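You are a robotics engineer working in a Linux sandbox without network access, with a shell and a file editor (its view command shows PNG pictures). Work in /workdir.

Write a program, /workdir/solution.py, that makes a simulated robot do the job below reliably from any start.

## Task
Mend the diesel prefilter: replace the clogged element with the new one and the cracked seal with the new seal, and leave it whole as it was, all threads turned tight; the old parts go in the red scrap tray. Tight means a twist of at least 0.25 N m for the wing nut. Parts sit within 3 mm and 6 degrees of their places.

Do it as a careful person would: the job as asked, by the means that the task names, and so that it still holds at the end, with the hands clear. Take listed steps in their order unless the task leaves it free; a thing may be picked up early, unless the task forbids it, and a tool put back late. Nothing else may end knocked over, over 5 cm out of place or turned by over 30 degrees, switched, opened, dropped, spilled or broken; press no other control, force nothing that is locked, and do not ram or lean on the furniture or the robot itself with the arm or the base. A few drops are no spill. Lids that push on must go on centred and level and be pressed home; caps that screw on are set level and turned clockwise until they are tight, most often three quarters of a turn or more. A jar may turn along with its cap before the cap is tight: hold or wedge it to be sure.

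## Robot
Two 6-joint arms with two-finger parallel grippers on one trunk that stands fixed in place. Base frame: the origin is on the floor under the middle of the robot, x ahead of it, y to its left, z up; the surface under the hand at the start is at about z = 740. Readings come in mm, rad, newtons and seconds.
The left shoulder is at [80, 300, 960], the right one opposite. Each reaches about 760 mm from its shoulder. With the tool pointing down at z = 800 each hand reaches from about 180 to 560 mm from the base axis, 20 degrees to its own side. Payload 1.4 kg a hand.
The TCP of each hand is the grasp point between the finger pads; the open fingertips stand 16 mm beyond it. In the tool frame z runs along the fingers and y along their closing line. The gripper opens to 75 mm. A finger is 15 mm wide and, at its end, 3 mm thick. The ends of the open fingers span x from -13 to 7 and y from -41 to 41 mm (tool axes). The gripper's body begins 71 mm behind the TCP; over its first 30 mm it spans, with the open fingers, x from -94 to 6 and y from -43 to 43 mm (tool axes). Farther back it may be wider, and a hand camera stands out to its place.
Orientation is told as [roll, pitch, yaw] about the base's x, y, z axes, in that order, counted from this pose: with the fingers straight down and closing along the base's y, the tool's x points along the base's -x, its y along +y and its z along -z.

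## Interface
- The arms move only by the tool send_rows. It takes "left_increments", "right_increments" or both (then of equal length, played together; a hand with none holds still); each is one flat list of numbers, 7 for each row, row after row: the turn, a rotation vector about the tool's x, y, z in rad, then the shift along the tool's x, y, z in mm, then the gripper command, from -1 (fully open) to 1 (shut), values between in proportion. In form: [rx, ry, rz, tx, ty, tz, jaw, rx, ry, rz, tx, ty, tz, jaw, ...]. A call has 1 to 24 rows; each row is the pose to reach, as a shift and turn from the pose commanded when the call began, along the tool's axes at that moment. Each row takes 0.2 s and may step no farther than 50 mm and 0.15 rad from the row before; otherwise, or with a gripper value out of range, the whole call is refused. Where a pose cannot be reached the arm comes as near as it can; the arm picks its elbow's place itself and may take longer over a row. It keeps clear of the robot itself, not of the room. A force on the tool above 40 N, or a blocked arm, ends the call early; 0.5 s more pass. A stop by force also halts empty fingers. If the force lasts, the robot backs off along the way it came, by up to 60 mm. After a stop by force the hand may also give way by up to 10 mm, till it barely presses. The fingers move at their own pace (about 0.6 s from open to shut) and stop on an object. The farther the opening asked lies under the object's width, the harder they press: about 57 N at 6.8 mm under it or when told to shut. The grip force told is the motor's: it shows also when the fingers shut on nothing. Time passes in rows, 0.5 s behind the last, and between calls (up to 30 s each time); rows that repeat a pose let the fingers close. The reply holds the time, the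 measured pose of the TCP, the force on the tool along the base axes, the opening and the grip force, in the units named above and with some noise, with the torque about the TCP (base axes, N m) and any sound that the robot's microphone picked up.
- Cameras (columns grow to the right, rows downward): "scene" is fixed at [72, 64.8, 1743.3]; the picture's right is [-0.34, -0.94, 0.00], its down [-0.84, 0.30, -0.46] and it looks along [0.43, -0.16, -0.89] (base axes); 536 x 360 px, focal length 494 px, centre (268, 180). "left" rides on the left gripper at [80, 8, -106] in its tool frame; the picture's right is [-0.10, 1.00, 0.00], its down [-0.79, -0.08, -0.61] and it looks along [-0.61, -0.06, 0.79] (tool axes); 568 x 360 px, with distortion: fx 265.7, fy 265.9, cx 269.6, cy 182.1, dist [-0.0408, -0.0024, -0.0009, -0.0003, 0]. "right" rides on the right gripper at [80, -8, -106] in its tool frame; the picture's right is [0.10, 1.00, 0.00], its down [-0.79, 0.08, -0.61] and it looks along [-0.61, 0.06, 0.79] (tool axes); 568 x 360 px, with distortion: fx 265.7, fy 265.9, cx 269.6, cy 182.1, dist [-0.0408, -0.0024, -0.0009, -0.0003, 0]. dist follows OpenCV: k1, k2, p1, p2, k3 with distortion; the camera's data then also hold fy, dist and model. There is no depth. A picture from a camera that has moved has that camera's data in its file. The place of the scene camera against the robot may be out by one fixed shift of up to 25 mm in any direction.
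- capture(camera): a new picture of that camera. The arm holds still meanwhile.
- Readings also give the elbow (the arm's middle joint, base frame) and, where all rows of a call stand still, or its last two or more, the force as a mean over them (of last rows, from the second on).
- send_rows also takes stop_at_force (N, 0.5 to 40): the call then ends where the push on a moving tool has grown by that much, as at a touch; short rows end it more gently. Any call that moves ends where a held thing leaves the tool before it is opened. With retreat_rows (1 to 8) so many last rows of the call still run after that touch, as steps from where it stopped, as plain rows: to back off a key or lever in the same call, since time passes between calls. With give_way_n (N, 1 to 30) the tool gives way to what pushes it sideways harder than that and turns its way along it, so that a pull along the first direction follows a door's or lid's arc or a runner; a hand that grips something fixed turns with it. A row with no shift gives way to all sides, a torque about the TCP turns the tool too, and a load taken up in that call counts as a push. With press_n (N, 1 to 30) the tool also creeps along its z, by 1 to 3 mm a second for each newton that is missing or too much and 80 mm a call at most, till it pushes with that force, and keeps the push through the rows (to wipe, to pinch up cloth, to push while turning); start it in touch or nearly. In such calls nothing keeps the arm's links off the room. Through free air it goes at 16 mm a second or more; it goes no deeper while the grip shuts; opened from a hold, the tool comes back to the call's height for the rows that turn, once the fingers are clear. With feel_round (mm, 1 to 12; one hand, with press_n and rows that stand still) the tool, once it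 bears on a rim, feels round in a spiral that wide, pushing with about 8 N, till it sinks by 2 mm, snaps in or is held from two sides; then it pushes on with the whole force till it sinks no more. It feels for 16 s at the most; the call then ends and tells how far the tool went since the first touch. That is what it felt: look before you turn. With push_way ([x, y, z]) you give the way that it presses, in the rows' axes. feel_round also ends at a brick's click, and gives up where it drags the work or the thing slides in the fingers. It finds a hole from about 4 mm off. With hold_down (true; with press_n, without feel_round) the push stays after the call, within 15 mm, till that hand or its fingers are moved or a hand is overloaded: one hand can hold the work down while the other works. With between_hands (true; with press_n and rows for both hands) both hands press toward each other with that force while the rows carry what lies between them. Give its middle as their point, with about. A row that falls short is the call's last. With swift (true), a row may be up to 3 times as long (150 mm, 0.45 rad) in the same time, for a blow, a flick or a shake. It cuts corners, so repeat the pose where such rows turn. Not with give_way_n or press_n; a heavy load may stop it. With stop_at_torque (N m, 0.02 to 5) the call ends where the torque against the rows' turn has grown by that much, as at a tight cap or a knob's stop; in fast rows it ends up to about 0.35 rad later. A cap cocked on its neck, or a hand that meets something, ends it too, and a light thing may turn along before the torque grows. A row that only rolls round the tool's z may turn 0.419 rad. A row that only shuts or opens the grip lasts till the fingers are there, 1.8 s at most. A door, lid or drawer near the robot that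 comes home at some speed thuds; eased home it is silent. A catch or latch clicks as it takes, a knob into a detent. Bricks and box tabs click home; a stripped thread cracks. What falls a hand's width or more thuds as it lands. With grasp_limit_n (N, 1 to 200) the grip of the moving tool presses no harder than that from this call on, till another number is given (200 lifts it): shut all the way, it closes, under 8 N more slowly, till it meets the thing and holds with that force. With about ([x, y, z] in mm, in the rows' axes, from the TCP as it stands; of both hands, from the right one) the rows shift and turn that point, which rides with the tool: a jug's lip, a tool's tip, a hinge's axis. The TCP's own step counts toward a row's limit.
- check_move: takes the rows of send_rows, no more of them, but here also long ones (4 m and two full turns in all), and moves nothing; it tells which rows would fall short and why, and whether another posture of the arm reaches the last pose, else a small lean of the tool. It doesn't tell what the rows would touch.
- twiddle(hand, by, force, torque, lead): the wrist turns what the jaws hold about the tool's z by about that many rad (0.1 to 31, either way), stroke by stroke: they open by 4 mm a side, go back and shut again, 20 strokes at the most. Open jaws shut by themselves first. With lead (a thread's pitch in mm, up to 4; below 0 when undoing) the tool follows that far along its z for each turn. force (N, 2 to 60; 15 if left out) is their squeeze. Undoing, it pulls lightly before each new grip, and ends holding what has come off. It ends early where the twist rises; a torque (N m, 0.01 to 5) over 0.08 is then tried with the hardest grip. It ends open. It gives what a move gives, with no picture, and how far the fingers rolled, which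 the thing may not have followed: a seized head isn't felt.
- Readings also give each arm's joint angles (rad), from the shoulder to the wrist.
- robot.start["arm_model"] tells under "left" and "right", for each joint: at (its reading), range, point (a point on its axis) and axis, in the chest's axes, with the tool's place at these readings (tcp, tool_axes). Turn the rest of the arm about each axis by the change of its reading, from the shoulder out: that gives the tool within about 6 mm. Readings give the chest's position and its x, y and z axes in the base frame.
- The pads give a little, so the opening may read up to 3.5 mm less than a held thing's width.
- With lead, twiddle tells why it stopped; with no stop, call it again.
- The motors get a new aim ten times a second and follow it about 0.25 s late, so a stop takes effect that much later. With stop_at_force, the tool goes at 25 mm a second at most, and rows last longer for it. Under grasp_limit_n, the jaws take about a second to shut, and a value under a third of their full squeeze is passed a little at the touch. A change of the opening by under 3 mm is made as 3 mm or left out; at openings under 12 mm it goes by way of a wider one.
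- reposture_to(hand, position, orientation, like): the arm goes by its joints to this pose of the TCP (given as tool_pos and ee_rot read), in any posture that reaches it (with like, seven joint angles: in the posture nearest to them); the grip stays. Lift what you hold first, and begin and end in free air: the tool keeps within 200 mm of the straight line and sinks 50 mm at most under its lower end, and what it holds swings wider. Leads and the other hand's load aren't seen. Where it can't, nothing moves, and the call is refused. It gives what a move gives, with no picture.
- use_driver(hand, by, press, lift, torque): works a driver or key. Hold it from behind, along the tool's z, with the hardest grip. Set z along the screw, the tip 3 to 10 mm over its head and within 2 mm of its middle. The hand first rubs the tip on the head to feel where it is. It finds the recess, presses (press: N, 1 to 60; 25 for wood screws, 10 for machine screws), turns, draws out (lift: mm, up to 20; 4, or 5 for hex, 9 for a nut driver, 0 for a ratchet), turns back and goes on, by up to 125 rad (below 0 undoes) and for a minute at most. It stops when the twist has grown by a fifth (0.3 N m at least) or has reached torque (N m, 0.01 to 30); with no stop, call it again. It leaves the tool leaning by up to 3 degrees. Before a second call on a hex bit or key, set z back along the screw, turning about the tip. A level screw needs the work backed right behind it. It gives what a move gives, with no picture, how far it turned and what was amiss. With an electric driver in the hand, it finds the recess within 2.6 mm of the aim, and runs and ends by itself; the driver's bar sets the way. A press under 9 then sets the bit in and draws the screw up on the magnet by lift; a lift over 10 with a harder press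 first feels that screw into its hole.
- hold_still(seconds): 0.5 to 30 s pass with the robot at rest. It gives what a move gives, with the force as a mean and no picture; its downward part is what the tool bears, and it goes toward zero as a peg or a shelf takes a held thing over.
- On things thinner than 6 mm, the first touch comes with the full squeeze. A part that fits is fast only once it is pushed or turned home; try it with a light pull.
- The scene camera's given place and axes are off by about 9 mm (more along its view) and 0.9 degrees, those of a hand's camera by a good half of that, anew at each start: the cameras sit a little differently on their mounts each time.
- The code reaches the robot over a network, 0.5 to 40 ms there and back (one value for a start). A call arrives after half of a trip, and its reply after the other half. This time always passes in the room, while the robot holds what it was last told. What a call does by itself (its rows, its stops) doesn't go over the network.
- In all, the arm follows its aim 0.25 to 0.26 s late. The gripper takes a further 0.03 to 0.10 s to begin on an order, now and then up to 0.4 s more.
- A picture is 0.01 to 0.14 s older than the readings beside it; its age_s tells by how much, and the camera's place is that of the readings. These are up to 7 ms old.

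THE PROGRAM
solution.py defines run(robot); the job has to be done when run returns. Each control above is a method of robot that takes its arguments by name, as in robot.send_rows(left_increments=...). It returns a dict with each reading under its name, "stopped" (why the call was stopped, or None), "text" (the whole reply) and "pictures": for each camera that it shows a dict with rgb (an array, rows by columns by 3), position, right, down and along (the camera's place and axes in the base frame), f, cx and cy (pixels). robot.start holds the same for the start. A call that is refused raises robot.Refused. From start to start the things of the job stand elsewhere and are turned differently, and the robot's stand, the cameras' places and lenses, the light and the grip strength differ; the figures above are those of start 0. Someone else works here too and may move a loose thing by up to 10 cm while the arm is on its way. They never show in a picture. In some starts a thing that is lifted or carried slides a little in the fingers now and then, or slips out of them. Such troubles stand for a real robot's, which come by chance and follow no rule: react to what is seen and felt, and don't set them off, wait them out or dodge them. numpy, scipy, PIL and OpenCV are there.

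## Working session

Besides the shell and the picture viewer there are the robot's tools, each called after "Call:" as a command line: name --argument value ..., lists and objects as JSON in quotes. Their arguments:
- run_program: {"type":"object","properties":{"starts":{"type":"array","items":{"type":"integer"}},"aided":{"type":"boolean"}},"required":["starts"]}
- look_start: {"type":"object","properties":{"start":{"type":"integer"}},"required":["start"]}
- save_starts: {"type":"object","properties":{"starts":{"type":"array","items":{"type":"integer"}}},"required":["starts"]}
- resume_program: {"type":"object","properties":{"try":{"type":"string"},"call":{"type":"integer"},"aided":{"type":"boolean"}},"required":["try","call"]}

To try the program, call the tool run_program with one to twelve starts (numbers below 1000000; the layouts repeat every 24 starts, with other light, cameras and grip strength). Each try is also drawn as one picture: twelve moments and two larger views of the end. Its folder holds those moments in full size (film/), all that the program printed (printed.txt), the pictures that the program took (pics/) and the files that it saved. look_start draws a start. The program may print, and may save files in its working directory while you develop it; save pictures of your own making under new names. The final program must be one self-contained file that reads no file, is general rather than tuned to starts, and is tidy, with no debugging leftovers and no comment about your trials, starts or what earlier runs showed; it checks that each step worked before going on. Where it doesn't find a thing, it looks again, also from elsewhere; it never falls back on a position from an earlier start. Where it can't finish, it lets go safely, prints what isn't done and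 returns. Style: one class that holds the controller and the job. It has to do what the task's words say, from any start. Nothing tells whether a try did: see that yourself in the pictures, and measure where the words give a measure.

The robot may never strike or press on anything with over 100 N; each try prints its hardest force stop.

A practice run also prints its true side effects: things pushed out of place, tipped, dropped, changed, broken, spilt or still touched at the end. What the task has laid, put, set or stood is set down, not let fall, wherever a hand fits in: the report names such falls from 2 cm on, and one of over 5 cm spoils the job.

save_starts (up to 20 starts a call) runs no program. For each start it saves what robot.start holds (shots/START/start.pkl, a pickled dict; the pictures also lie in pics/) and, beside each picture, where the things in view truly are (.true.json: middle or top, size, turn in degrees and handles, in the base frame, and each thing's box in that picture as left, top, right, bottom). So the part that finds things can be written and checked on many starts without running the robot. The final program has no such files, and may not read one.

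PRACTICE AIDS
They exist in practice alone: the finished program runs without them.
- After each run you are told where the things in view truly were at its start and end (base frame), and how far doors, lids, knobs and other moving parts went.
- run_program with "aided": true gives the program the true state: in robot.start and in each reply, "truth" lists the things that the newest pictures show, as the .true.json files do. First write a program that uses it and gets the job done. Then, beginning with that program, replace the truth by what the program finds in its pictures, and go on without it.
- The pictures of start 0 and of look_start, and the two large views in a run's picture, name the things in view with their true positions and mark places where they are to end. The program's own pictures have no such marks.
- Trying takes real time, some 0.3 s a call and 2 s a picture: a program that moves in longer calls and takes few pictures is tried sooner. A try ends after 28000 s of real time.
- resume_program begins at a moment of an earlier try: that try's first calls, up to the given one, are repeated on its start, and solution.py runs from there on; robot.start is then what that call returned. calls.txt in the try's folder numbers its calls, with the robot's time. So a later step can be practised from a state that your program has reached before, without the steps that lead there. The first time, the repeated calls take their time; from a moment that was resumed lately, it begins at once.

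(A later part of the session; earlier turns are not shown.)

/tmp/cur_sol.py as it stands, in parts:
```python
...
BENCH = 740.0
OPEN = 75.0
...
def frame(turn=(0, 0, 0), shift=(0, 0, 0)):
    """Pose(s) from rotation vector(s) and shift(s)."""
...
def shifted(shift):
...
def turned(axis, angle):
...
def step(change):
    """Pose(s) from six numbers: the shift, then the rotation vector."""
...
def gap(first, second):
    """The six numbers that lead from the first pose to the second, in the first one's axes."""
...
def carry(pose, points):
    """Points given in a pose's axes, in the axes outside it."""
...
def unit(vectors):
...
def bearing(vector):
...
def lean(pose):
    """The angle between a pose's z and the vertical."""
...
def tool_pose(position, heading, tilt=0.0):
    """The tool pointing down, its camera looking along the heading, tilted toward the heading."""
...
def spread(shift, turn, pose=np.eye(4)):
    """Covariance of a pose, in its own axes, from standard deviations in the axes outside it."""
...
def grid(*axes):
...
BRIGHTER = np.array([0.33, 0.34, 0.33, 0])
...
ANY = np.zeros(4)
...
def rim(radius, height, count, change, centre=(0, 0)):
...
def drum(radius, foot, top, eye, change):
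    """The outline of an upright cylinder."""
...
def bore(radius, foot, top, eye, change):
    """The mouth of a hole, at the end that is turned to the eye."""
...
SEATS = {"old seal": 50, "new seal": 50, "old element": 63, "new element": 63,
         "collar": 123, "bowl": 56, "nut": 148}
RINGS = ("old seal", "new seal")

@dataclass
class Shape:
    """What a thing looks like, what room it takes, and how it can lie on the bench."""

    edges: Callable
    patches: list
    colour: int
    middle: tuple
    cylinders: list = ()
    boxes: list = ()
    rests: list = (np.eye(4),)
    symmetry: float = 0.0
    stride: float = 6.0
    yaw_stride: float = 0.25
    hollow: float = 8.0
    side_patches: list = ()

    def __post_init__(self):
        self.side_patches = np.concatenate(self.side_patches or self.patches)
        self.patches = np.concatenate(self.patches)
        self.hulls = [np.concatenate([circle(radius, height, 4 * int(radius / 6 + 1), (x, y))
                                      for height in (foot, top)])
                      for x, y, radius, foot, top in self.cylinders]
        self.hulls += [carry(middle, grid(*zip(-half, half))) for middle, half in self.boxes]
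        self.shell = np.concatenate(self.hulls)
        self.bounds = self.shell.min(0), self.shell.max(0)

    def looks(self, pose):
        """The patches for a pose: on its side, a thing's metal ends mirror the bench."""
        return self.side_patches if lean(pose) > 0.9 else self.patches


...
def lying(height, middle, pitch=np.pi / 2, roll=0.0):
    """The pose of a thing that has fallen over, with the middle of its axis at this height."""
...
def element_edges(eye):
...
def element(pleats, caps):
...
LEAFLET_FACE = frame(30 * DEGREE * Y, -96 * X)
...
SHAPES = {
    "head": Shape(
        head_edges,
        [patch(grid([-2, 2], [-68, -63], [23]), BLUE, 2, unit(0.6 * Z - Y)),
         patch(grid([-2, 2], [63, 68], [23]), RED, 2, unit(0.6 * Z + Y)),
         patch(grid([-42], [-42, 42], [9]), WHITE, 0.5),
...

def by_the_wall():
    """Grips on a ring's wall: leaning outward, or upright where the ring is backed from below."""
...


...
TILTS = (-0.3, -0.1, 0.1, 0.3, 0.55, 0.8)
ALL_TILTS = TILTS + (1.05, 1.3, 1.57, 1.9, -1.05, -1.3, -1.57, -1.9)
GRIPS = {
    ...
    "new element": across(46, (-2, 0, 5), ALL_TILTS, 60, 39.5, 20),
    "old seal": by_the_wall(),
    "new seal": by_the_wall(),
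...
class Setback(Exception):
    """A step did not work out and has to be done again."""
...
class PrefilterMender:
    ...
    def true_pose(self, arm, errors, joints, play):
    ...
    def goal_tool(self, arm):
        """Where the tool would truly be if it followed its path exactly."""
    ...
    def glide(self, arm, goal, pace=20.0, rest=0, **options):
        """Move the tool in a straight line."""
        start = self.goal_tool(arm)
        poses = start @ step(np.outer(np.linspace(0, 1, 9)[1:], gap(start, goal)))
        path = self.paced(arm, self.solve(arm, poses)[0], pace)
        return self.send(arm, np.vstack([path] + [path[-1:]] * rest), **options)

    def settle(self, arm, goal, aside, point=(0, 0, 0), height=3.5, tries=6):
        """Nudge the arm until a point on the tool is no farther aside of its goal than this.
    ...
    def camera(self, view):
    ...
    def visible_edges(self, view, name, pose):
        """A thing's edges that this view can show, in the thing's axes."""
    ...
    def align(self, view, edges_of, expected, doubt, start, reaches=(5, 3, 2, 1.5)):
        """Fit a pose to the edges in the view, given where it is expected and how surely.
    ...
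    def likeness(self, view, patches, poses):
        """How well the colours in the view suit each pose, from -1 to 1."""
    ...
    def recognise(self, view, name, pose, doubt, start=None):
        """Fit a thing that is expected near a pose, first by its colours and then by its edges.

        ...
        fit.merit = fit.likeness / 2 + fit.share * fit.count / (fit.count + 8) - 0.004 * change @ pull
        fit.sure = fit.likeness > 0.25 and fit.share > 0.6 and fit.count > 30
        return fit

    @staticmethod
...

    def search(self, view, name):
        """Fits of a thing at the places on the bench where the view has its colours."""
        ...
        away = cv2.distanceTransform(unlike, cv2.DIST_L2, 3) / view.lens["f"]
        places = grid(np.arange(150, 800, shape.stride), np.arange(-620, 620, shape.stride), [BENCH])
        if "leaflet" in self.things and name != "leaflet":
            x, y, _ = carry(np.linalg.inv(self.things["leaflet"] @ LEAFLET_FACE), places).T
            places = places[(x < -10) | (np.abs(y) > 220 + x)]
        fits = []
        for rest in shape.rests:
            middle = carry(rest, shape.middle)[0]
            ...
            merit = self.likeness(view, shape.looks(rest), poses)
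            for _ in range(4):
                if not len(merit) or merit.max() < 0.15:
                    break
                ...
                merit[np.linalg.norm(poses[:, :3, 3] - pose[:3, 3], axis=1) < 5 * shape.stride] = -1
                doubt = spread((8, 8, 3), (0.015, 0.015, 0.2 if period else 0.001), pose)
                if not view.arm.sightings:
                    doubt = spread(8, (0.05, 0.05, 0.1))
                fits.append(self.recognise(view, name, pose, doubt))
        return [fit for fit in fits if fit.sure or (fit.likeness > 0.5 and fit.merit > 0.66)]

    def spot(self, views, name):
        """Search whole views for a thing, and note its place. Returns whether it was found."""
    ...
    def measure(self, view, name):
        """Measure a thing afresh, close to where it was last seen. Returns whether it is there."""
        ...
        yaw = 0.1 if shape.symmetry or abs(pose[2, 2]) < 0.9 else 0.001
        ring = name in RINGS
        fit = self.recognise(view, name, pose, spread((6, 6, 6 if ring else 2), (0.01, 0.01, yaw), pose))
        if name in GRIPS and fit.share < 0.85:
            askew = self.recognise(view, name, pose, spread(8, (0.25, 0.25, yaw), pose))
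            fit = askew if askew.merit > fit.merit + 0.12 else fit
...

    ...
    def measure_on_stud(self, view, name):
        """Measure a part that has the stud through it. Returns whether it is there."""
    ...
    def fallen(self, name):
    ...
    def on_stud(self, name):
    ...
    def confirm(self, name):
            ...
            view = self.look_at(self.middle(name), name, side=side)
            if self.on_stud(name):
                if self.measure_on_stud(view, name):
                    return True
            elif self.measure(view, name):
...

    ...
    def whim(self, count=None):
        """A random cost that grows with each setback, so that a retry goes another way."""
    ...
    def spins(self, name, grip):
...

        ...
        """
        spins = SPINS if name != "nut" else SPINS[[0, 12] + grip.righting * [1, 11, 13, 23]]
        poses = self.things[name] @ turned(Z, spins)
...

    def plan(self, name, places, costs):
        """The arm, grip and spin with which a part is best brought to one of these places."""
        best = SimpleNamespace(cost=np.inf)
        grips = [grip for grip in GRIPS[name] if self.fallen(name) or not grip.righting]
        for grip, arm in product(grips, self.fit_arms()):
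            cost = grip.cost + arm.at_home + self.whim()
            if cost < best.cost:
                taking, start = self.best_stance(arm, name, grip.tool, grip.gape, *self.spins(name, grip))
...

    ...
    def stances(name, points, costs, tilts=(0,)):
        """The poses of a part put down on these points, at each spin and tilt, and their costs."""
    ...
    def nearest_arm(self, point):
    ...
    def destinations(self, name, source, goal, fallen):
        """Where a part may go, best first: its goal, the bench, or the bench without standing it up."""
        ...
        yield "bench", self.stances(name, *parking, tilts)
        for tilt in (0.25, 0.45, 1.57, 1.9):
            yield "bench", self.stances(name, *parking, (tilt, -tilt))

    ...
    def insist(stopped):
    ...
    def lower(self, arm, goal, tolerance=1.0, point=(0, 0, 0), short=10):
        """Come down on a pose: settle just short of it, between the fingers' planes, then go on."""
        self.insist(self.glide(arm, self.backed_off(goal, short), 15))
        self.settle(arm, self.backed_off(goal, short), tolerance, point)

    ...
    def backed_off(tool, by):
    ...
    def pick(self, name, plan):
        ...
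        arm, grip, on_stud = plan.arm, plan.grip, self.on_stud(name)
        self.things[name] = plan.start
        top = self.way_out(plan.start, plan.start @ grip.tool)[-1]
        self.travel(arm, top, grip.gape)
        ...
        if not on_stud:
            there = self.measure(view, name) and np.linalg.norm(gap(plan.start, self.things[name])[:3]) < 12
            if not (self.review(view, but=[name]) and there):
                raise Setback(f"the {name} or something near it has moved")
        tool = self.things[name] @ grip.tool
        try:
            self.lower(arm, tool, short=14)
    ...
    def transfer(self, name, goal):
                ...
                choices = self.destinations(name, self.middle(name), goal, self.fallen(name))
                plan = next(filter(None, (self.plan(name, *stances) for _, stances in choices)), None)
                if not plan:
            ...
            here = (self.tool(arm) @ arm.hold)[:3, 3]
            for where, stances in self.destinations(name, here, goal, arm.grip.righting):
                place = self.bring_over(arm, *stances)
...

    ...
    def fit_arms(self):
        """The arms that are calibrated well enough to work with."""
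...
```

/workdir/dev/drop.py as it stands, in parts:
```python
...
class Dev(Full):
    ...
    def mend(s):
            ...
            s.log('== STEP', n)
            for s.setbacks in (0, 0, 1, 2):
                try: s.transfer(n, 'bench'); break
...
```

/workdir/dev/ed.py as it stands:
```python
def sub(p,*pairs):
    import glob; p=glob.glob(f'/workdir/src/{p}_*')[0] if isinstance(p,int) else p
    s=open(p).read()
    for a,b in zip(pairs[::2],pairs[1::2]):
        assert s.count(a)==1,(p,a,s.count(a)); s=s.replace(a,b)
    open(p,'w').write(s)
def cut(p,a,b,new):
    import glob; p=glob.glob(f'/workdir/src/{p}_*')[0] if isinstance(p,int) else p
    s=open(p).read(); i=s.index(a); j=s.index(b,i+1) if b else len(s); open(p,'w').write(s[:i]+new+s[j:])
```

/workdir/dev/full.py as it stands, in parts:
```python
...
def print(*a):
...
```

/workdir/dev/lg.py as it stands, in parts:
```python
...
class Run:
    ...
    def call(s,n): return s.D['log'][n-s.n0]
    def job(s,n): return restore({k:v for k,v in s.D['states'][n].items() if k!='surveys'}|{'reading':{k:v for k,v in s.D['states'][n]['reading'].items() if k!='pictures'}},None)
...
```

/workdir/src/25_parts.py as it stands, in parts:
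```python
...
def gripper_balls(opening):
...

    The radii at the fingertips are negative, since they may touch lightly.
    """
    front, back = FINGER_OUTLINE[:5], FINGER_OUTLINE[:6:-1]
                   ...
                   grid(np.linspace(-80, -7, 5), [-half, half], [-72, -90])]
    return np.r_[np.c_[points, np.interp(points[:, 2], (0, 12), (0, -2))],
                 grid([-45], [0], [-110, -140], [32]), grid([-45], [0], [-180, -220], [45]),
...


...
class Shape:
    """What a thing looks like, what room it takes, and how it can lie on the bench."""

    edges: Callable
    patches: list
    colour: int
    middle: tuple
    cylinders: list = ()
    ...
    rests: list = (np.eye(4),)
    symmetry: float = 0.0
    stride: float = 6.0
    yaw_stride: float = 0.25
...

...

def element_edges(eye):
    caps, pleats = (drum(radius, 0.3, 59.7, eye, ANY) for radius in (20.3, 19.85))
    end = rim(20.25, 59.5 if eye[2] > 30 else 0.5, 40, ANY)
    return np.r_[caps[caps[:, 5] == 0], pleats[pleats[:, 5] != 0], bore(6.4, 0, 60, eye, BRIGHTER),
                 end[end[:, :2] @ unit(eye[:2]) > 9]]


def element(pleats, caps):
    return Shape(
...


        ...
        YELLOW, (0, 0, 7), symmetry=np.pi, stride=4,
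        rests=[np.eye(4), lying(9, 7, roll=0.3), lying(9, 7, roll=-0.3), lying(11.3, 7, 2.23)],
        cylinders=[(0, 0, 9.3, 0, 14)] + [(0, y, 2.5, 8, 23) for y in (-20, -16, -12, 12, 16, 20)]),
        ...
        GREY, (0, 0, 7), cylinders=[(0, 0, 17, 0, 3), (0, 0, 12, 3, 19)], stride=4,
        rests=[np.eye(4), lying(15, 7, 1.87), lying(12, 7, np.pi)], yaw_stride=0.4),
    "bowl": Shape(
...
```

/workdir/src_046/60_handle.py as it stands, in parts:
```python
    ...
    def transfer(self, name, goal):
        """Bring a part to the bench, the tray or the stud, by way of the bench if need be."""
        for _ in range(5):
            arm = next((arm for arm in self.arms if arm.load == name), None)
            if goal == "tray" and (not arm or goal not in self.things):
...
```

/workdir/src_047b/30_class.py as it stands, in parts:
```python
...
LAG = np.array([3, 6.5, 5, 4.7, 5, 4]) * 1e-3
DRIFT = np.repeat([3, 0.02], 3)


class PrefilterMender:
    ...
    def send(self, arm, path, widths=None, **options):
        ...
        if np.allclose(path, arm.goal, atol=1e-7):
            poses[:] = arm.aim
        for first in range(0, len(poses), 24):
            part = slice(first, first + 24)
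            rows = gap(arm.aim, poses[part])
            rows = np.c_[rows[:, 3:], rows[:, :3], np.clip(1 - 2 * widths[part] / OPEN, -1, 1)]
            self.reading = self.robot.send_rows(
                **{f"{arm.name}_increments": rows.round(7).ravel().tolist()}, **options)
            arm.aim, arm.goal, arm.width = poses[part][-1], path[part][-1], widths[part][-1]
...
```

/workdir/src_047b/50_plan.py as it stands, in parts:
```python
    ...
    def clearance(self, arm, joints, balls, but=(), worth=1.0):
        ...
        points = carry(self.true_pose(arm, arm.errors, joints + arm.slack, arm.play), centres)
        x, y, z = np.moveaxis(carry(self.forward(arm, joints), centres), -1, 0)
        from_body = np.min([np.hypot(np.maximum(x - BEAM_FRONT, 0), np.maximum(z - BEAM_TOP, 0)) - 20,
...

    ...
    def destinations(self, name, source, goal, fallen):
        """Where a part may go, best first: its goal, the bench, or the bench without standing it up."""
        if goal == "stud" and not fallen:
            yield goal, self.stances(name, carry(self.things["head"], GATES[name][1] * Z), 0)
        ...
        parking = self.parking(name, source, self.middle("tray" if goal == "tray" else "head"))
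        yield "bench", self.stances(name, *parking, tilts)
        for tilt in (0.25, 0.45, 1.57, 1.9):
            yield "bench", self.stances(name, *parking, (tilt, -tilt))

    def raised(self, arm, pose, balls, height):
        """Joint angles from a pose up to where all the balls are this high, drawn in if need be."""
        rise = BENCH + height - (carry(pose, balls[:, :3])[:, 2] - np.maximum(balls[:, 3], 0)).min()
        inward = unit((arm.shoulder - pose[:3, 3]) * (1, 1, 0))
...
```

```bash
cd /workdir/dev; python - <<'E'
from lg import *
def rel(j,a):
  T=j.true_pose(a,a.errors,a.joints*[1,1,1,1,0,0],a.play)@shifted(a.wrist); H=j.things['head']
  top=171 if 'nut' in j.things and j.on_stud('nut') else 161
  return carry(np.linalg.inv(T)@H,[[0,0,top],[0,0,140]]).round()
for r,ns,h in (('170',(213,214,224,226),1),('168',(187,188,190,194),0)):
  R=Run('049_start'+r)
  for n in ns: j=R.job(n); print(r,n,rel(j,j.arms[h]).tolist(),j.arms[h].joints.round(2),[k for k in SEATS if k in j.things and j.on_stud(k)])
L=[]
for d in sorted(glob.glob('/workdir/runs/04[679]*')):
  R=Run(d.split('/')[-1])
  for n in range(R.n0+55,R.D['n']+1):
    S=R.D['states'][n]; j=object.__new__(PrefilterMender); j.things=S['things']
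    for a in S['arms']:
      p=rel(j,a)[0]
      if abs(p[2])<60 and np.hypot(*p[:2])<125: L.append((d[-12:],*(p/10).round().astype(int).tolist()))
print(sorted(set(L)))
E
```

```text
170 213 [[-96.0, 30.0, -5.0], [-102.0, 30.0, 15.0]] [-0.63  0.73  1.54  1.17  0.55 -1.07] ['old seal', 'old element']
170 214 [[-94.0, 30.0, -17.0], [-100.0, 30.0, 3.0]] [-0.63  0.75  1.56  1.11  0.54 -1.07] ['old seal', 'old element']
170 224 [[-125.0, 12.0, -27.0], [-128.0, 12.0, -6.0]] [-0.59  0.69  1.78  0.82  0.59 -1.33] ['old seal', 'old element']
170 226 [[-125.0, 14.0, -41.0], [-128.0, 13.0, -20.0]] [-0.6   0.73  1.79  0.78  0.59 -1.34] ['old seal', 'old element']
168 187 [[-80.0, -38.0, 17.0], [-86.0, -37.0, 37.0]] [0.4  0.71 1.48 1.2  0.03 1.72] ['old seal', 'old element', 'collar', 'bowl']
168 188 [[-78.0, -38.0, 15.0], [-83.0, -37.0, 35.0]] [0.4  0.71 1.5  1.14 0.03 1.72] ['old seal', 'old element', 'collar', 'bowl']
168 190 [[-77.0, -38.0, 14.0], [-83.0, -38.0, 34.0]] [0.41 0.71 1.51 1.11 0.03 1.72] ['old seal', 'old element', 'collar', 'bowl']
168 194 [[-77.0, -38.0, 23.0], [-83.0, -38.0, 44.0]] [0.41 0.7  1.47 1.2  0.02 1.72] ['old seal', 'old element', 'collar', 'bowl']
[('046_start144', 0, 9, 3), ('046_start144', 0, 9, 4), ('046_start144', 0, 10, 4), ('046_start144', 0, 10, 6), ('046_start144', 1, -9, 4), ('046_start144', 1, -9, 5), ('046_start144', 1, -9, 6), ('046_start145', -5, 8, 1), ('046_start145', -5, 8, 4), ('046_start145', -5, 9, 4), ('046_start145', -4, 8, 0), ('046_start145', 0, 9, 3), ('046_start145', 0, 9, 4), ('046_start145', 0, 10, 4), ('046_start145', 0, 10, 6), ('046_start145', 1, -9, 4), ('046_start145', 1, -9, 5), ('046_start145', 1, -9, 6), ('046_start145', 2, -9, 6), ('046_start145', 3, -9, 2), ('046_start145', 3, -9, 6), ('046_start145', 4, -10, 1),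 ('046_start145', 4, -10, 2), ('046_start145', 4, -10, 3), ('046_start145', 4, -9, 1), ('046_start145', 4, -9, 2), ('046_start145', 4, -9, 3), ('046_start145', 4, -9, 6), ('046_start145', 9, -6, -5), ('046_start145', 9, -5, -4), ('046_start145', 9, -5, -3), ('046_start145', 11, -5, -1), ('046_start146', -1, -9, 4), ('046_start146', -1, -9, 5), ('046_start146', -1, -9, 6), ('046_start146', 0, 9, 4), ('046_start146', 0, 9, 5), ('046_start147', 1, -9, 4), ('046_start147', 1, -9, 5), ('046_start147', 1, -9, 6), ('046_start147', 2, -10, 5), ('046_start147', 2, 9, 4), ('046_start147', 2, 9, 5), ('046_start147', 3, 9, 5), ('046_start147', 4, -11, 3), ('046_start147', 4, -11, 5), ('046_start147', 4, -11, 6), ('046_start147', 5, -11, 1), ('046_start147', 5, -11, 2), ('046_start147', 5, -11, 5), ('046_start148', -7, -7, -1), ('046_start148', -7, -6, -1), ('046_start148', -5, -6, -5), ('046_start148', -5, -6, -3), ('046_start148', -4, -6, -3), ('046_start148', -1, 12, 6), ('046_start148', 1, 9, 4), ('046_start148', 1, 9, 5), ('046_start148', 1, 10, 6), ('046_start148', 2, -9, 4), ('046_start148', 2, -9, 5), ('046_start148', 2, -9, 6), ('046_start148', 3, -10, 1), ('046_start148', 3, -10, 2), ('046_start148', 3, -10, 4), ('046_start148', 3, -10, 5), ('046_start148', 3, -10, 6), ('046_start148', 3, -9, 5), ('046_start148', 4, -10, 1), ('046_start148', 4, -10, 2), ('046_start149', 1, 9, 3), ('046_start149', 1, 9, 4), ('046_start149', 1, 10, 4), ('046_start149', 1, 10, 6), ('046_start149', 2, -9, 4), ('046_start149', 2, -9, 5), ('046_start149', 3, -10, 5), ('046_start149', 3, -9, 5), ('046_start150', 1, 8, 4), ('046_start150', 1, 8, 5), ('046_start150', 2, 9, 4), ('046_start150', 2, 9, 5), ('046_start150', 2, 9, 6), ('046_start150', 3, -9, 4), ('046_start150', 3, -9, 5), ('046_start150',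 3, -9, 6), ('046_start150', 3, -8, 6), ('046_start150', 3, 9, 5), ('046_start151', -8, 10, 0), ('046_start151', -6, 10, -4), ('046_start151', -5, 10, -2), ('046_start151', -1, -11, 5), ('046_start151', 0, -12, 3), ('046_start151', 0, -12, 6), ('046_start151', 0, -11, 1), ('046_start151', 0, -11, 2), ('046_start151', 0, -11, 5), ('046_start151', 0, -9, 4), ('046_start151', 1, -12, 1), ('046_start151', 1, -12, 3), ('046_start151', 1, -12, 6), ('046_start151', 1, -11, 1), ('046_start151', 1, -11, 3), ('046_start151', 1, -9, 4), ('046_start151', 1, -9, 5), ('046_start151', 1, -9, 6), ('046_start151', 1, 10, 4), ('046_start151', 1, 10, 5), ('046_start151', 1, 10, 6), ('046_start151', 3, -9, 5), ('046_start152', -7, 9, 6), ('046_start152', -4, 9, 3), ('046_start152', -4, 9, 4), ('046_start152', -4, 10, 2), ('046_start152', -2, 9, 6), ('046_start152', -2, 10, 6), ('046_start152', -1, 8, 1), ('046_start152', -1, 8, 2), ('046_start152', 0, -9, 4), ('046_start152', 0, 9, 1), ('046_start152', 0, 9, 2), ('046_start152', 0, 10, 0), ('046_start152', 0, 10, 1), ('046_start152', 1, -9, 5), ('046_start152', 1, -9, 6), ('046_start152', 1, 9, 4), ('046_start152', 1, 10, 2), ('046_start152', 1, 11, 0), ('046_start152', 2, 10, 4), ('046_start152', 2, 11, 4), ('046_start153', 0, -9, 4), ('046_start153', 0, -9, 5), ('046_start153', 0, -9, 6), ('046_start154', 1, -9, 5), ('046_start154', 1, -9, 6), ('046_start154', 3, -8, 4), ('046_start154', 3, -8, 5), ('046_start154', 3, 9, 4), ('046_start154', 3, 9, 5), ('046_start154', 5, 11, 2), ('046_start154', 5, 11, 3), ('046_start154', 10, -7, 4), ('046_start155', -1, -9, 4), ('046_start155', -1, -9, 5), ('046_start155', 0, -10, 6), ('046_start155', 0, 9, 3), ('046_start155', 0, 9, 4), ('046_start155', 0, 10, 4), ('046_start155', 0, 10, 6), ('046_start155',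 1, -9, 5), ('046_start155', 1, -9, 6), ('047_start148', -7, -6, -1), ('047_start148', -5, -6, -5), ('047_start148', -5, -6, -4), ('047_start148', -5, -6, -3), ('047_start148', 1, 9, 4), ('047_start148', 1, 9, 5), ('047_start148', 1, 10, 4), ('047_start148', 1, 10, 6), ('047_start148', 2, -10, 5), ('047_start148', 2, -9, 4), ('047_start148', 2, -9, 5), ('047_start148', 2, -9, 6), ('047_start148', 3, -10, 5), ('047_start148', 3, -10, 6), ('047_start148', 3, -9, 5), ('047_start148', 4, -11, 6), ('047_start148', 4, -10, 1), ('047_start148', 4, -10, 2), ('047_start148', 4, -10, 3), ('047_start148', 4, -10, 6), ('047_start152', -6, 8, 6), ('047_start152', -4, 10, 2), ('047_start152', -4, 10, 3), ('047_start152', -4, 10, 4), ('047_start152', -3, 10, 2), ('047_start152', -2, -9, 4), ('047_start152', -2, -9, 5), ('047_start152', -2, -9, 6), ('047_start152', -2, 9, 3), ('047_start152', -2, 9, 4), ('047_start152', -2, 9, 5), ('047_start152', -2, 9, 6), ('047_start152', -2, 10, 5), ('047_start152', -2, 10, 6), ('047_start152', 0, -9, 4), ('047_start152', 0, -9, 6), ('047_start152', 1, -9, 4), ('047_start152', 1, -9, 6), ('047_start152', 3, 8, 0), ('047_start152', 3, 9, -1), ('047_start152', 3, 9, 0), ('047_start152', 4, 9, 3), ('047_start153', 0, -9, 4), ('047_start153', 0, -9, 5), ('047_start153', 0, -9, 6), ('047_start153', 1, 9, 3), ('047_start153', 1, 9, 4), ('047_start153', 1, 9, 6), ('047_start156', -2, 10, 1), ('047_start156', -2, 11, 0), ('047_start156', 0, 11, 4), ('047_start156', 1, -9, 4), ('047_start156', 1, -9, 5), ('047_start156', 1, -9, 6), ('047_start156', 2, 9, 3), ('047_start156', 2, 9, 4), ('047_start156', 2, 9, 6), ('047_start156', 3, -8, 5), ('047_start157', -1, 11, 4), ('047_start157', -1, 11, 5), ('047_start157', 0, 9, 4), ('047_start157', 0, 9, 5), ('047_start157',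 1, -10, 5), ('047_start157', 1, -10, 6), ('047_start157', 1, -9, 4), ('047_start157', 1, -9, 6), ('047_start157', 1, 9, 5), ('047_start157', 6, 8, -1), ('047_start157', 6, 9, -2), ('047_start157', 8, 9, 2), ('047_start158', 0, 9, 3), ('047_start158', 0, 9, 5), ('047_start158', 1, -9, 3), ('047_start158', 1, -9, 4), ('047_start158', 1, -9, 5), ('047_start158', 1, -9, 6), ('047_start159', -2, -9, 4), ('047_start159', -1, -9, 4), ('047_start159', -1, -9, 6), ('047_start159', 0, -9, 5), ('047_start159', 0, 9, 4), ('047_start159', 0, 9, 5), ('047_start159', 1, -9, 4), ('047_start159', 1, -9, 5), ('047_start159', 1, -9, 6), ('047_start159', 1, 9, 5), ('047_start160', 1, 9, 3), ('047_start160', 1, 9, 4), ('047_start160', 1, 10, 6), ('047_start160', 2, -9, 4), ('047_start160', 2, -9, 5), ('047_start160', 2, 9, 4), ('047_start162', -3, -9, 4), ('047_start162', -2, -11, 6), ('047_start162', -2, -9, 5), ('047_start162', 0, 12, 4), ('047_start162', 0, 12, 5), ('047_start162', 1, -10, 1), ('047_start162', 1, -10, 2), ('047_start162', 1, -10, 6), ('047_start162', 1, 12, 5), ('047_start162', 2, -9, 5), ('047_start162', 2, 9, 4), ('047_start162', 2, 9, 5), ('047_start162', 2, 10, 4), ('047_start162', 2, 10, 6), ('047_start162', 2, 12, 0), ('047_start162', 2, 12, 1), ('047_start162', 2, 12, 2), ('047_start162', 3, -11, 1), ('047_start162', 3, -11, 2), ('047_start162', 3, -11, 3), ('047_start162', 3, -11, 6), ('047_start162', 3, -10, 6), ('047_start162', 3, 12, 1), ('047_start163', -1, -9, 5), ('047_start163', 0, -9, 3), ('047_start163', 0, -9, 4), ('047_start163', 0, -9, 6), ('047_start163', 2, -9, 4), ('047_start163', 2, -9, 6), ('047_start163', 4, 8, 4), ('047_start163', 4, 8, 5), ('047_start163', 4, 9, 5), ('047_start164', 0, -9, 4), ('047_start164', 1, -11, 5), ('047_start164', 1, -9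, 3), ('047_start164', 1, -9, 4), ('047_start164', 1, -9, 6), ('047_start164', 2, -11, 4), ('047_start164', 2, 8, 5), ('047_start164', 2, 9, 4), ('047_start164', 2, 9, 5), ('047_start164', 3, 9, 5), ('049_start165', -1, -10, 2), ('049_start165', -1, -10, 5), ('049_start165', -1, -9, 0), ('049_start165', -1, -9, 1), ('049_start165', -1, -9, 2), ('049_start167', 4, -10, 6), ('049_start168', -8, -4, 1), ('049_start168', -8, -4, 2), ('049_start168', 0, 9, 2), ('049_start168', 1, 9, 0), ('049_start168', 2, 9, -2), ('049_start170', -12, 1, -4), ('049_start170', -10, 3, 0), ('049_start170', -9, 3, -2), ('049_start171', 1, 8, -2), ('049_start171', 1, 8, 0), ('049_start171', 1, 8, 3), ('049_start171', 2, 8, -2), ('049_start171', 4, 11, 6), ('049_start171', 6, 6, 0)]
```

View /workdir/runs/049_start170/film/10_411s.png

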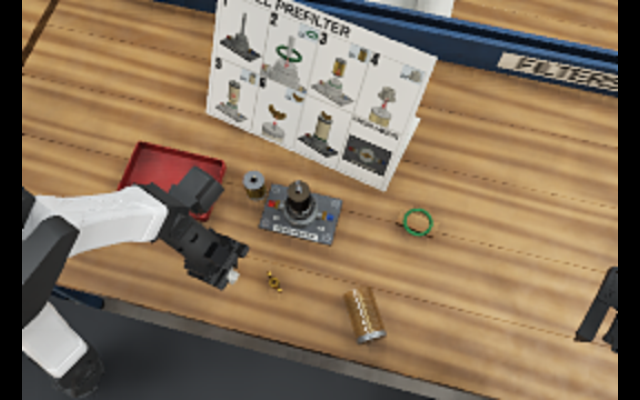

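```bash
cd /workdir/dev
cat > /tmp/e.py <<'E'
import sys; sys.path.insert(0,'/workdir/dev')
from ed import *
# wrist motor
sub(25,'''    The radii at the fingertips are negative, since they may touch lightly.
''','''    The first is the wrist's motor, which does not turn with the tool and is placed later.
    The radii at the fingertips are negative, since they may touch lightly.
''','''    return np.r_[np.c_[points,''','''    return np.r_[[(-45, 0, -165, 42)], np.c_[points,''')
sub(50,'''        x, y, z = np.moveaxis(''','''        straight = self.true_pose(arm, arm.errors, joints * (1, 1, 1, 1, 0, 0), arm.play)
        points[:, :1] = carry(straight, arm.wrist - 70 * X)
        x, y, z = np.moveaxis(''')
# lead-in rows
sub(30,'''            poses[:] = arm.aim
''','''            poses[:] = arm.aim
        lead = gap(arm.aim, poses[0])
        extra = int((np.linalg.norm(lead.reshape(2, 3), axis=1) / LONGEST_ROW).max()
                    / (3 if "swift" in options else 1))
        poses = np.r_[arm.aim @ step(np.outer(np.linspace(0, 1, extra + 2)[1:], lead)), poses[1:]]
        path, widths = (np.r_[values[[0] * extra], values] for values in (path, widths))
''','DRIFT = np.repeat([3, 0.02], 3)\n','DRIFT = np.repeat([3, 0.02], 3)\nLONGEST_ROW = np.array([49, 0.147])\n')
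# fallen parts
sub(25,''', lying(9, 7, roll=-0.3), lying(11.3, 7, 2.23)],''',''', lying(9, 7, roll=-0.3)], steady=0.5,''',
'''lying(12, 7, np.pi)], yaw_stride=0.4),''','''lying(12, 7, np.pi)], steady=0.8, yaw_stride=0.4),''',
'''    symmetry: float = 0.0
''','''    steady: float = 0.35
    symmetry: float = 0.0
''','''    """What a thing looks like, what room it takes, and how it can lie on the bench."""
''','''    """What a thing looks like, what room it takes, and how it can lie on the bench.

    It stands up by itself from the steady tilt, and looks the same after a turn by its symmetry.
    A search tries it at these strides, with its middle within the hollow of its colour.
    """
''')
cut(25,'def element_edges','def element(','''def element_edges(eye):
    caps, pleats = (drum(radius, 0.3, 59.7, eye, ANY) for radius in (20.3, 19.85))
    end = rim(20.25, 59.5 if eye[2] > 30 else 0.5, 40, ANY)
    return np.r_[caps[caps[:, 5] == 0], pleats[pleats[:, 5] != 0], bore(6.4, 0, 60, eye, BRIGHTER),
                 end[end[:, :2] @ unit(eye[:2]) > 9]]


''')
E
python /tmp/e.py
cat > /tmp/a.py <<'E'
import sys; sys.path.insert(0,'/workdir/dev')
from ds import *
ims=[]
for a in sys.argv[1:]:
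    k,r,n=a.split('/'); n=int(n); R=Run('049_start'+r); fc=R.truth(R.n0)['filter bowl']['centre']
    T=R.truth(n); j,v=R.view(n); m=carry(tpose(j,T,k,fc),HT[k]/2*Z)[0]; j.things.pop(k,0); S=SHAPES[k]
    P=shifted([*m[:2],BENCH])@turned(Z,np.arange(0,6.28,.03))@S.rests[1]; L=j.likeness(v,S.side_patches,P); p=P[L.argmax()]
    f=j.align(v,lambda q:j.visible_edges(v,k,q),p,spread((3,3,.3),(.005,.005,.1),p),p); print(r,n,'like %.2f'%L.max(),(carry(f.pose,HT[k]/2*Z)[0]-m).round(),'[%.2f %d]'%(f.share,f.count))
    dist=np.linalg.norm(j.camera(v)[:3,3]-m); s=dist/(105 if k=='bowl' else 65); uv=px(j,v,m)[0]; im=up(v,s); dots(im,px(j,v,carry(f.pose,j.visible_edges(v,k,f.pose)[:,:3])),s,(0,255,255),1)
    ims+=[crop(im,uv,s,370,tag=a)]
sheet(ims,3)
E
python /tmp/a.py 'new element/169/306' 'new element/169/329' 'new element/169/312' 'new element/171/352' bowl/170/174 bowl/165/180
```

```text
169 306 like 0.49 [-1.  1. -0.] [0.66 53]
169 329 like 0.72 [-1. -1. -1.] [0.91 75]
169 312 like 0.54 [-0. -1.  0.] [0.83 68]
171 352 like 0.78 [-1. -0.  0.] [0.79 65]
170 174 like 0.90 [0. 0. 0.] [0.57 73]
165 180 like 0.98 [-2. -1. -1.] [0.68 71]
```

View /tmp/m.png

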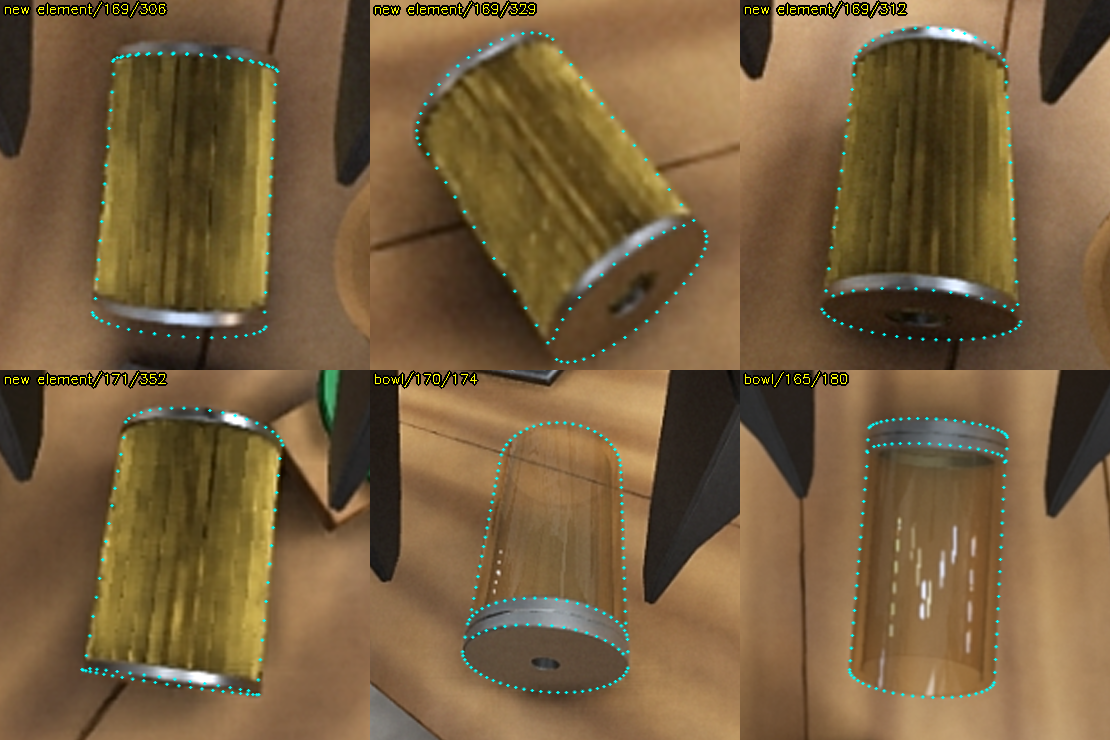

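```bash
cd /workdir/dev; cat > /tmp/e.py <<'E'
import sys; sys.path.insert(0,'/workdir/dev')
from ed import *
cut(27,'@dataclass\nclass Grip','def by_the_wall','''@dataclass
class Grip:
    """A way to hold a part: the tool's pose in the part's axes, and how the fingers are set.

    In a backed grip the fingertips ride on what the part lies on. A makeshift grip only serves
    to stand a fallen part up, or to bring it to where there is more room.
    """

    tool: np.ndarray
    gape: float
    width: float
    force: float
    cost: float = 0.0
    backed: bool = False
    makeshift: bool = False


def across(height, pad, tilts, *fingers, heading=0.0, makeshift=False, backed=False):
    """Grips across a part, with a point of the pads on its axis at this height."""
    return [Grip(tool_pose(height * Z, heading, tilt) @ shifted(np.negative(pad)), *fingers,
                 0 if makeshift else 8 * abs(tilt + 0.3), backed, makeshift) for tilt in tilts]


def by_the_ends(length, depth):
    """Grips on the two ends of a part that lies on its side."""
    return [Grip(shifted(length / 2 * Z) @ turned(Y, -np.pi / 2) @ tool_pose(-depth * Z, heading),
                 min(length + 20, OPEN), length, 20, makeshift=True)
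            for heading in (np.pi / 2, -np.pi / 2)]


''')
cut(27,'ALL_TILTS =','''    "old seal": by_the_wall''','''SIDE_TILTS = (0.9, 1.05, 1.2, 1.35, 1.57, 1.9, -0.6, -0.8, -1.05, -1.3, -1.57, -1.9)
ELEMENT_GRIPS = (across(46, (-2, 0, 5), TILTS, 60, 39.5, 20) + by_the_ends(60, -5)
                 + across(46, (-2, 0, 5), SIDE_TILTS, 60, 39.5, 20, makeshift=True))
GRIPS = {
    "nut": (across(16.5, (-2, 0, 5), TILTS, 58, 44.8, 30) + by_the_ends(14, -10)
            + across(16.5, (-3, 0, 7.5), SIDE_TILTS, 58, 44.2, 20, makeshift=True, backed=True)
            + across(8, (-1, 0, 11), TILTS, 40, 17.3, 20, heading=np.pi / 2, makeshift=True)),
    "bowl": (across(72, (-2, 0, 5), TILTS, OPEN, 54.6, 25)
             + across(72, (-2, 0, 5), SIDE_TILTS, OPEN, 54.6, 25, makeshift=True)),
    "collar": (across(13, (-1, 0, 11), TILTS, 45, 22.8, 20)
               + across(13, (-1, 0, 11), (1.3, 1.42, 1.57), 45, 22.8, 20, makeshift=True)
               + across(1.5, (-1, 0, 10), (1.9, -1.9, 2.55, 2.8), 50, 33, 15, makeshift=True)),
    "old element": ELEMENT_GRIPS,
    "new element": ELEMENT_GRIPS,
''')
sub(45,'''        places = grid(np.arange(150, 800, shape.stride), np.arange(-620, 620, shape.stride), [BENCH])
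        if "leaflet" in self.things and name != "leaflet":
            x, y, _ = carry(np.linalg.inv(self.things["leaflet"] @ LEAFLET_FACE), places).T
            places = places[(x < -10) | (np.abs(y) > 220 + x)]
        fits = []
''','''        places, fits = self.ground(name), []
''','''    def search(self, view, name):''','''    def ground(self, name):
        """The points on which a thing may lie: on the bench, the filter's plate or the tray."""
        stride = SHAPES[name].stride
        places = grid(np.arange(150, 800, stride), np.arange(-620, 620, stride), [BENCH])
        if "leaflet" in self.things and name != "leaflet":
            x, y, _ = carry(np.linalg.inv(self.things["leaflet"] @ LEAFLET_FACE), places).T
            places = places[(x < -10) | (np.abs(y) > 220 + x)]
        for base in {"head", "tray"} & set(self.things) if name in GRIPS else ():
            middle, half = SHAPES[base].boxes[0]
            local = carry(np.linalg.inv(self.things[base] @ middle), places)
            places[(np.abs(local) < half)[:, :2].all(1), 2] += middle[2, 3] + half[2]
        return places

    def search(self, view, name):''',
'''            for _ in range(4):
                if not len(merit)''','''            for _ in range(5):
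                if not len(merit)''',
'''                doubt = spread((8, 8, 3), (0.015, 0.015, 0.2 if period else 0.001), pose)
''','''                doubt = spread((8, 8, 3 if lean(rest) < 1 else 1),
                               (0.015, 0.015, 0.2 if period else 0.001), pose)
''',
'''        ring = name in RINGS
        fit = self.recognise(view, name, pose, spread((6, 6, 6 if ring else 2), (0.01, 0.01, yaw), pose))
        if name in GRIPS and fit.share < 0.85:
''','''        height = 6 if name in RINGS else 0.5 if self.fallen(name) else 2
        fit = self.recognise(view, name, pose, spread((6, 6, height), (0.01, 0.01, yaw), pose))
        if self.fallen(name):
            fit.sure = fit.likely
        if name in GRIPS and fit.share < 0.85 and not (self.fallen(name) and fit.sure):
''',
'''        return [fit for fit in fits if fit.sure or (fit.likeness > 0.5 and fit.merit > 0.66)]''','''        return [fit for fit in fits if fit.likely]''',
'''fit.count > 30
''','''fit.count > 30
        fit.likely = fit.sure or (fit.likeness > 0.5 and fit.merit > 0.66)
''',
'''            if self.on_stud(name):
                if self.measure_on_stud(view, name):
''','''            if self.fallen(name):
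                self.spot([view], name)
            if self.on_stud(name):
                if self.measure_on_stud(view, name):
''')
sub(50,'grip.righting * [1, 11, 13, 23]','self.fallen(name) * [1, 11, 13, 23]',
'def plan(self, name, places, costs):','def plan(self, name, where, places, costs):',
'''        grips = [grip for grip in GRIPS[name] if self.fallen(name) or not grip.righting]
        for grip, arm in product(grips, self.fit_arms()):
            cost = grip.cost + arm.at_home + self.whim()
''','''        for grip, arm in product(GRIPS[name], self.fit_arms()):
            cost = grip.cost + arm.at_home + self.whim()
            if grip.makeshift and not self.fallen(name):
                cost += 30 if where == "bench" and not self.on_stud(name) else np.inf
''',
'''        for tilt in (0.25, 0.45, 1.57, 1.9):
''','''        for tilt in (*np.linspace(0, SHAPES[name].steady, 4)[1:], 1.57, 1.9):
''')
sub(60,'self.plan(name, *stances) for _, stances in choices','self.plan(name, where, *stances) for where, stances in choices','arm.grip.righting','arm.grip.makeshift',
'''        self.things[name] = plan.start
        top =''','''        before = self.things[name]
        top =''',
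'''np.linalg.norm(gap(plan.start, self.things[name])[:3]) < 12''','''np.linalg.norm(gap(before, self.things[name])[:3]) < 12''',
'''        tool = self.things[name] @ grip.tool
''','''        spin = np.linalg.inv(before) @ plan.start
        tool = self.things[name] @ spin @ grip.tool
''',
'''        self.insist(self.glide(arm, self.backed_off(goal, short), 15))
        self.settle(''','''        start = self.goal_tool(arm)
        stopped = self.glide(arm, self.backed_off(goal, short), 15)
        if stopped or np.linalg.norm(gap(self.tool(arm), self.goal_tool(arm))[:3]) > 15:
            self.glide(arm, start)
            raise Setback("something is in the hand's way")
        self.settle(''')
E
python /tmp/e.py
cat > p1.py <<'E'
# plan offline from a logged capture: p1.py name RUN/call...
from lg import *
k=sys.argv[1]
for a in sys.argv[2:]:
    r,n=a.split('/'); R=Run(r); j,v=R.view(int(n)); j.surveys=[v]; j.setbacks=0; j.spot([v],k); j.measure(v,k); t=time.time()
    for i,(w,st) in enumerate(j.destinations(k,j.middle(k),'stud',j.fallen(k))):
        p=j.plan(k,w,*st)
        if p: break
    print(a,(j.middle(k)-j.things['head'][:3,3]).round(),'dest',i,p and (p.arm.name,[g is p.grip for g in GRIPS[k]].index(True),round(p.cost,1)),'%.0fs'%(time.time()-t))
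E
python p1.py 'new element' 049_start165/266 049_start170/285 049_start169/329; python p1.py nut 049_start169/150 049_start167/147 049_start168/127 049_start168/145; python p1.py collar 049_start167/440 049_start170/210
```

```text
049_start165/266 [ 95. -58.  19.] dest 3 ('right', 17, np.float64(17.6)) 1s
049_start170/285 [38. 76. 28.] dest 1 ('left', 16, np.float64(11.1)) 1s
049_start169/329 [  43. -363.   20.] dest 1 ('right', 10, np.float64(6.8)) 1s
049_start169/150 [-167.  107.    9.] dest 4 ('left', 19, np.float64(15.4)) 1s
049_start167/147 [ -70. -143.    9.] dest 4 ('right', 7, np.float64(9.2)) 2s
049_start168/127 [-158.   23.    9.] dest 1 ('right', 9, np.float64(8.3)) 1s
049_start168/145 [-152.   11.    9.] dest 4 ('right', 7, np.float64(9.1)) 2s
049_start167/440 [-115.  143.   15.] dest 3 ('right', 8, np.float64(8.2)) 1s
049_start170/210 [-209.  -36.   12.] dest 5 ('left', 12, np.float64(15.3)) 1s
```

```bash
cd /workdir/dev; cat > p2.py <<'E'
from lg import *
R=Run('049_start167'); j,v=R.view(147); j.surveys=[v]; j.setbacks=0
for k in sys.argv[1:]:
  for o in GRIPS:
    if o in j.things and (not j.on_stud(o) or o==k): del j.things[o]
  for at in ([380,-300],[480,-300],[300,-180]):
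    out=[]
    for yaw in np.arange(12)*np.pi/6:
      j.things[k]=frame((yaw+bearing(np.subtract(at,[80,-300])))*Z,[*at,BENCH])@SHAPES[k].rests[1]
      for i,(w,st) in enumerate(j.destinations(k,j.middle(k),'stud',True)):
        p=j.plan(k,w,*st)
        if p: break
      out.append(f'{i}:{[g is p.grip for g in GRIPS[k]].index(True)}' if p else '-')
    print(k,at,*out,flush=True)
E
(python p2.py nut bowl > /tmp/o1 2>&1 & python p2.py collar 'new element' > /tmp/o2 2>&1; wait); cat /tmp/o1 /tmp/o2
```

```text
nut [380, -300] 1:9 1:9 1:9 2:10 2:10 4:7 4:7 4:6 1:9 1:9 1:9 1:9
nut [480, -300] 4:6 3:11 2:10 1:9 1:9 4:7 4:7 4:6 1:9 1:9 1:9 3:11
nut [300, -180] 4:6 4:7 1:9 3:11 4:6 4:7 4:7 4:6 1:9 1:9 1:9 2:10
bowl [380, -300] 0:8 0:8 0:8 0:8 0:13 0:13 0:14 0:14 0:13 0:7 0:7 0:7
bowl [480, -300] 3:10 1:9 0:8 0:8 0:14 0:13 0:13 0:13 0:13 0:7 0:8 0:8
bowl [300, -180] 3:10 3:10 0:7 0:14 4:17 4:17 3:16 0:14 0:13 0:7 0:7 0:8
collar [380, -300] 2:7 2:7 2:7 2:7 2:7 4:10 4:10 4:10 2:6 2:6 2:6 2:7
collar [480, -300] 4:9 3:8 2:7 2:7 2:7 4:10 4:10 4:10 2:6 2:6 2:7 2:7
collar [300, -180] 4:9 4:9 2:7 2:7 4:10 4:10 4:10 4:10 2:6 2:6 2:6 2:7
new element [380, -300] 0:9 0:9 0:9 1:10 0:15 0:15 0:15 0:15 0:15 0:9 0:9 0:9
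new element [480, -300] 4:13 2:11 0:9 0:9 0:9 0:15 0:15 0:15 0:15 0:15 0:9 1:10
new element [300, -180] 4:7 4:7 0:9 1:10 4:7 4:7 4:6 0:15 0:15 0:9 0:9 0:9
```

```bash
cd /workdir/dev; cat > /tmp/e.py <<'E'
import sys; sys.path.insert(0,'/workdir/dev')
from ed import *
sub(50,'''        yield "bench", self.stances(name, *parking, tilts)
        for tilt in (*np.linspace(0, SHAPES[name].steady, 4)[1:], 1.57, 1.9):
            yield "bench", self.stances(name, *parking, (tilt, -tilt))
''','''        yield "bench", self.stances(name, *parking, tilts)
        for tilt in (*np.linspace(0, SHAPES[name].steady, 4)[1:], 1.57, 1.9):
            poses, costs = self.stances(name, *parking, (tilt, -tilt))
            outward = bearing(poses[:, :3, 3] - self.nearest_arm(source).shoulder)
            askew = np.cos(bearing(poses[:, :3, 2]) - outward) - 0.3
            yield "bench", (poses, costs + 20 * askew ** 2 * (tilt > 1))
''','''        """Where a part may go, best first: its goal, the bench, or the bench without standing it up."""
''','''        """Where a part may go, best first: its goal, or the bench, ever less upright.

        If it has to stay on its side, it is laid across the arm, where it is easily stood up.
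        """
''')
sub('/workdir/dev/drop.py','(0, 0, 1, 2)','(0, 1, 2, 3, 4)')
E
python /tmp/e.py; cd ..; dev/mk full.py drop.py
```

```text
(no output)
```

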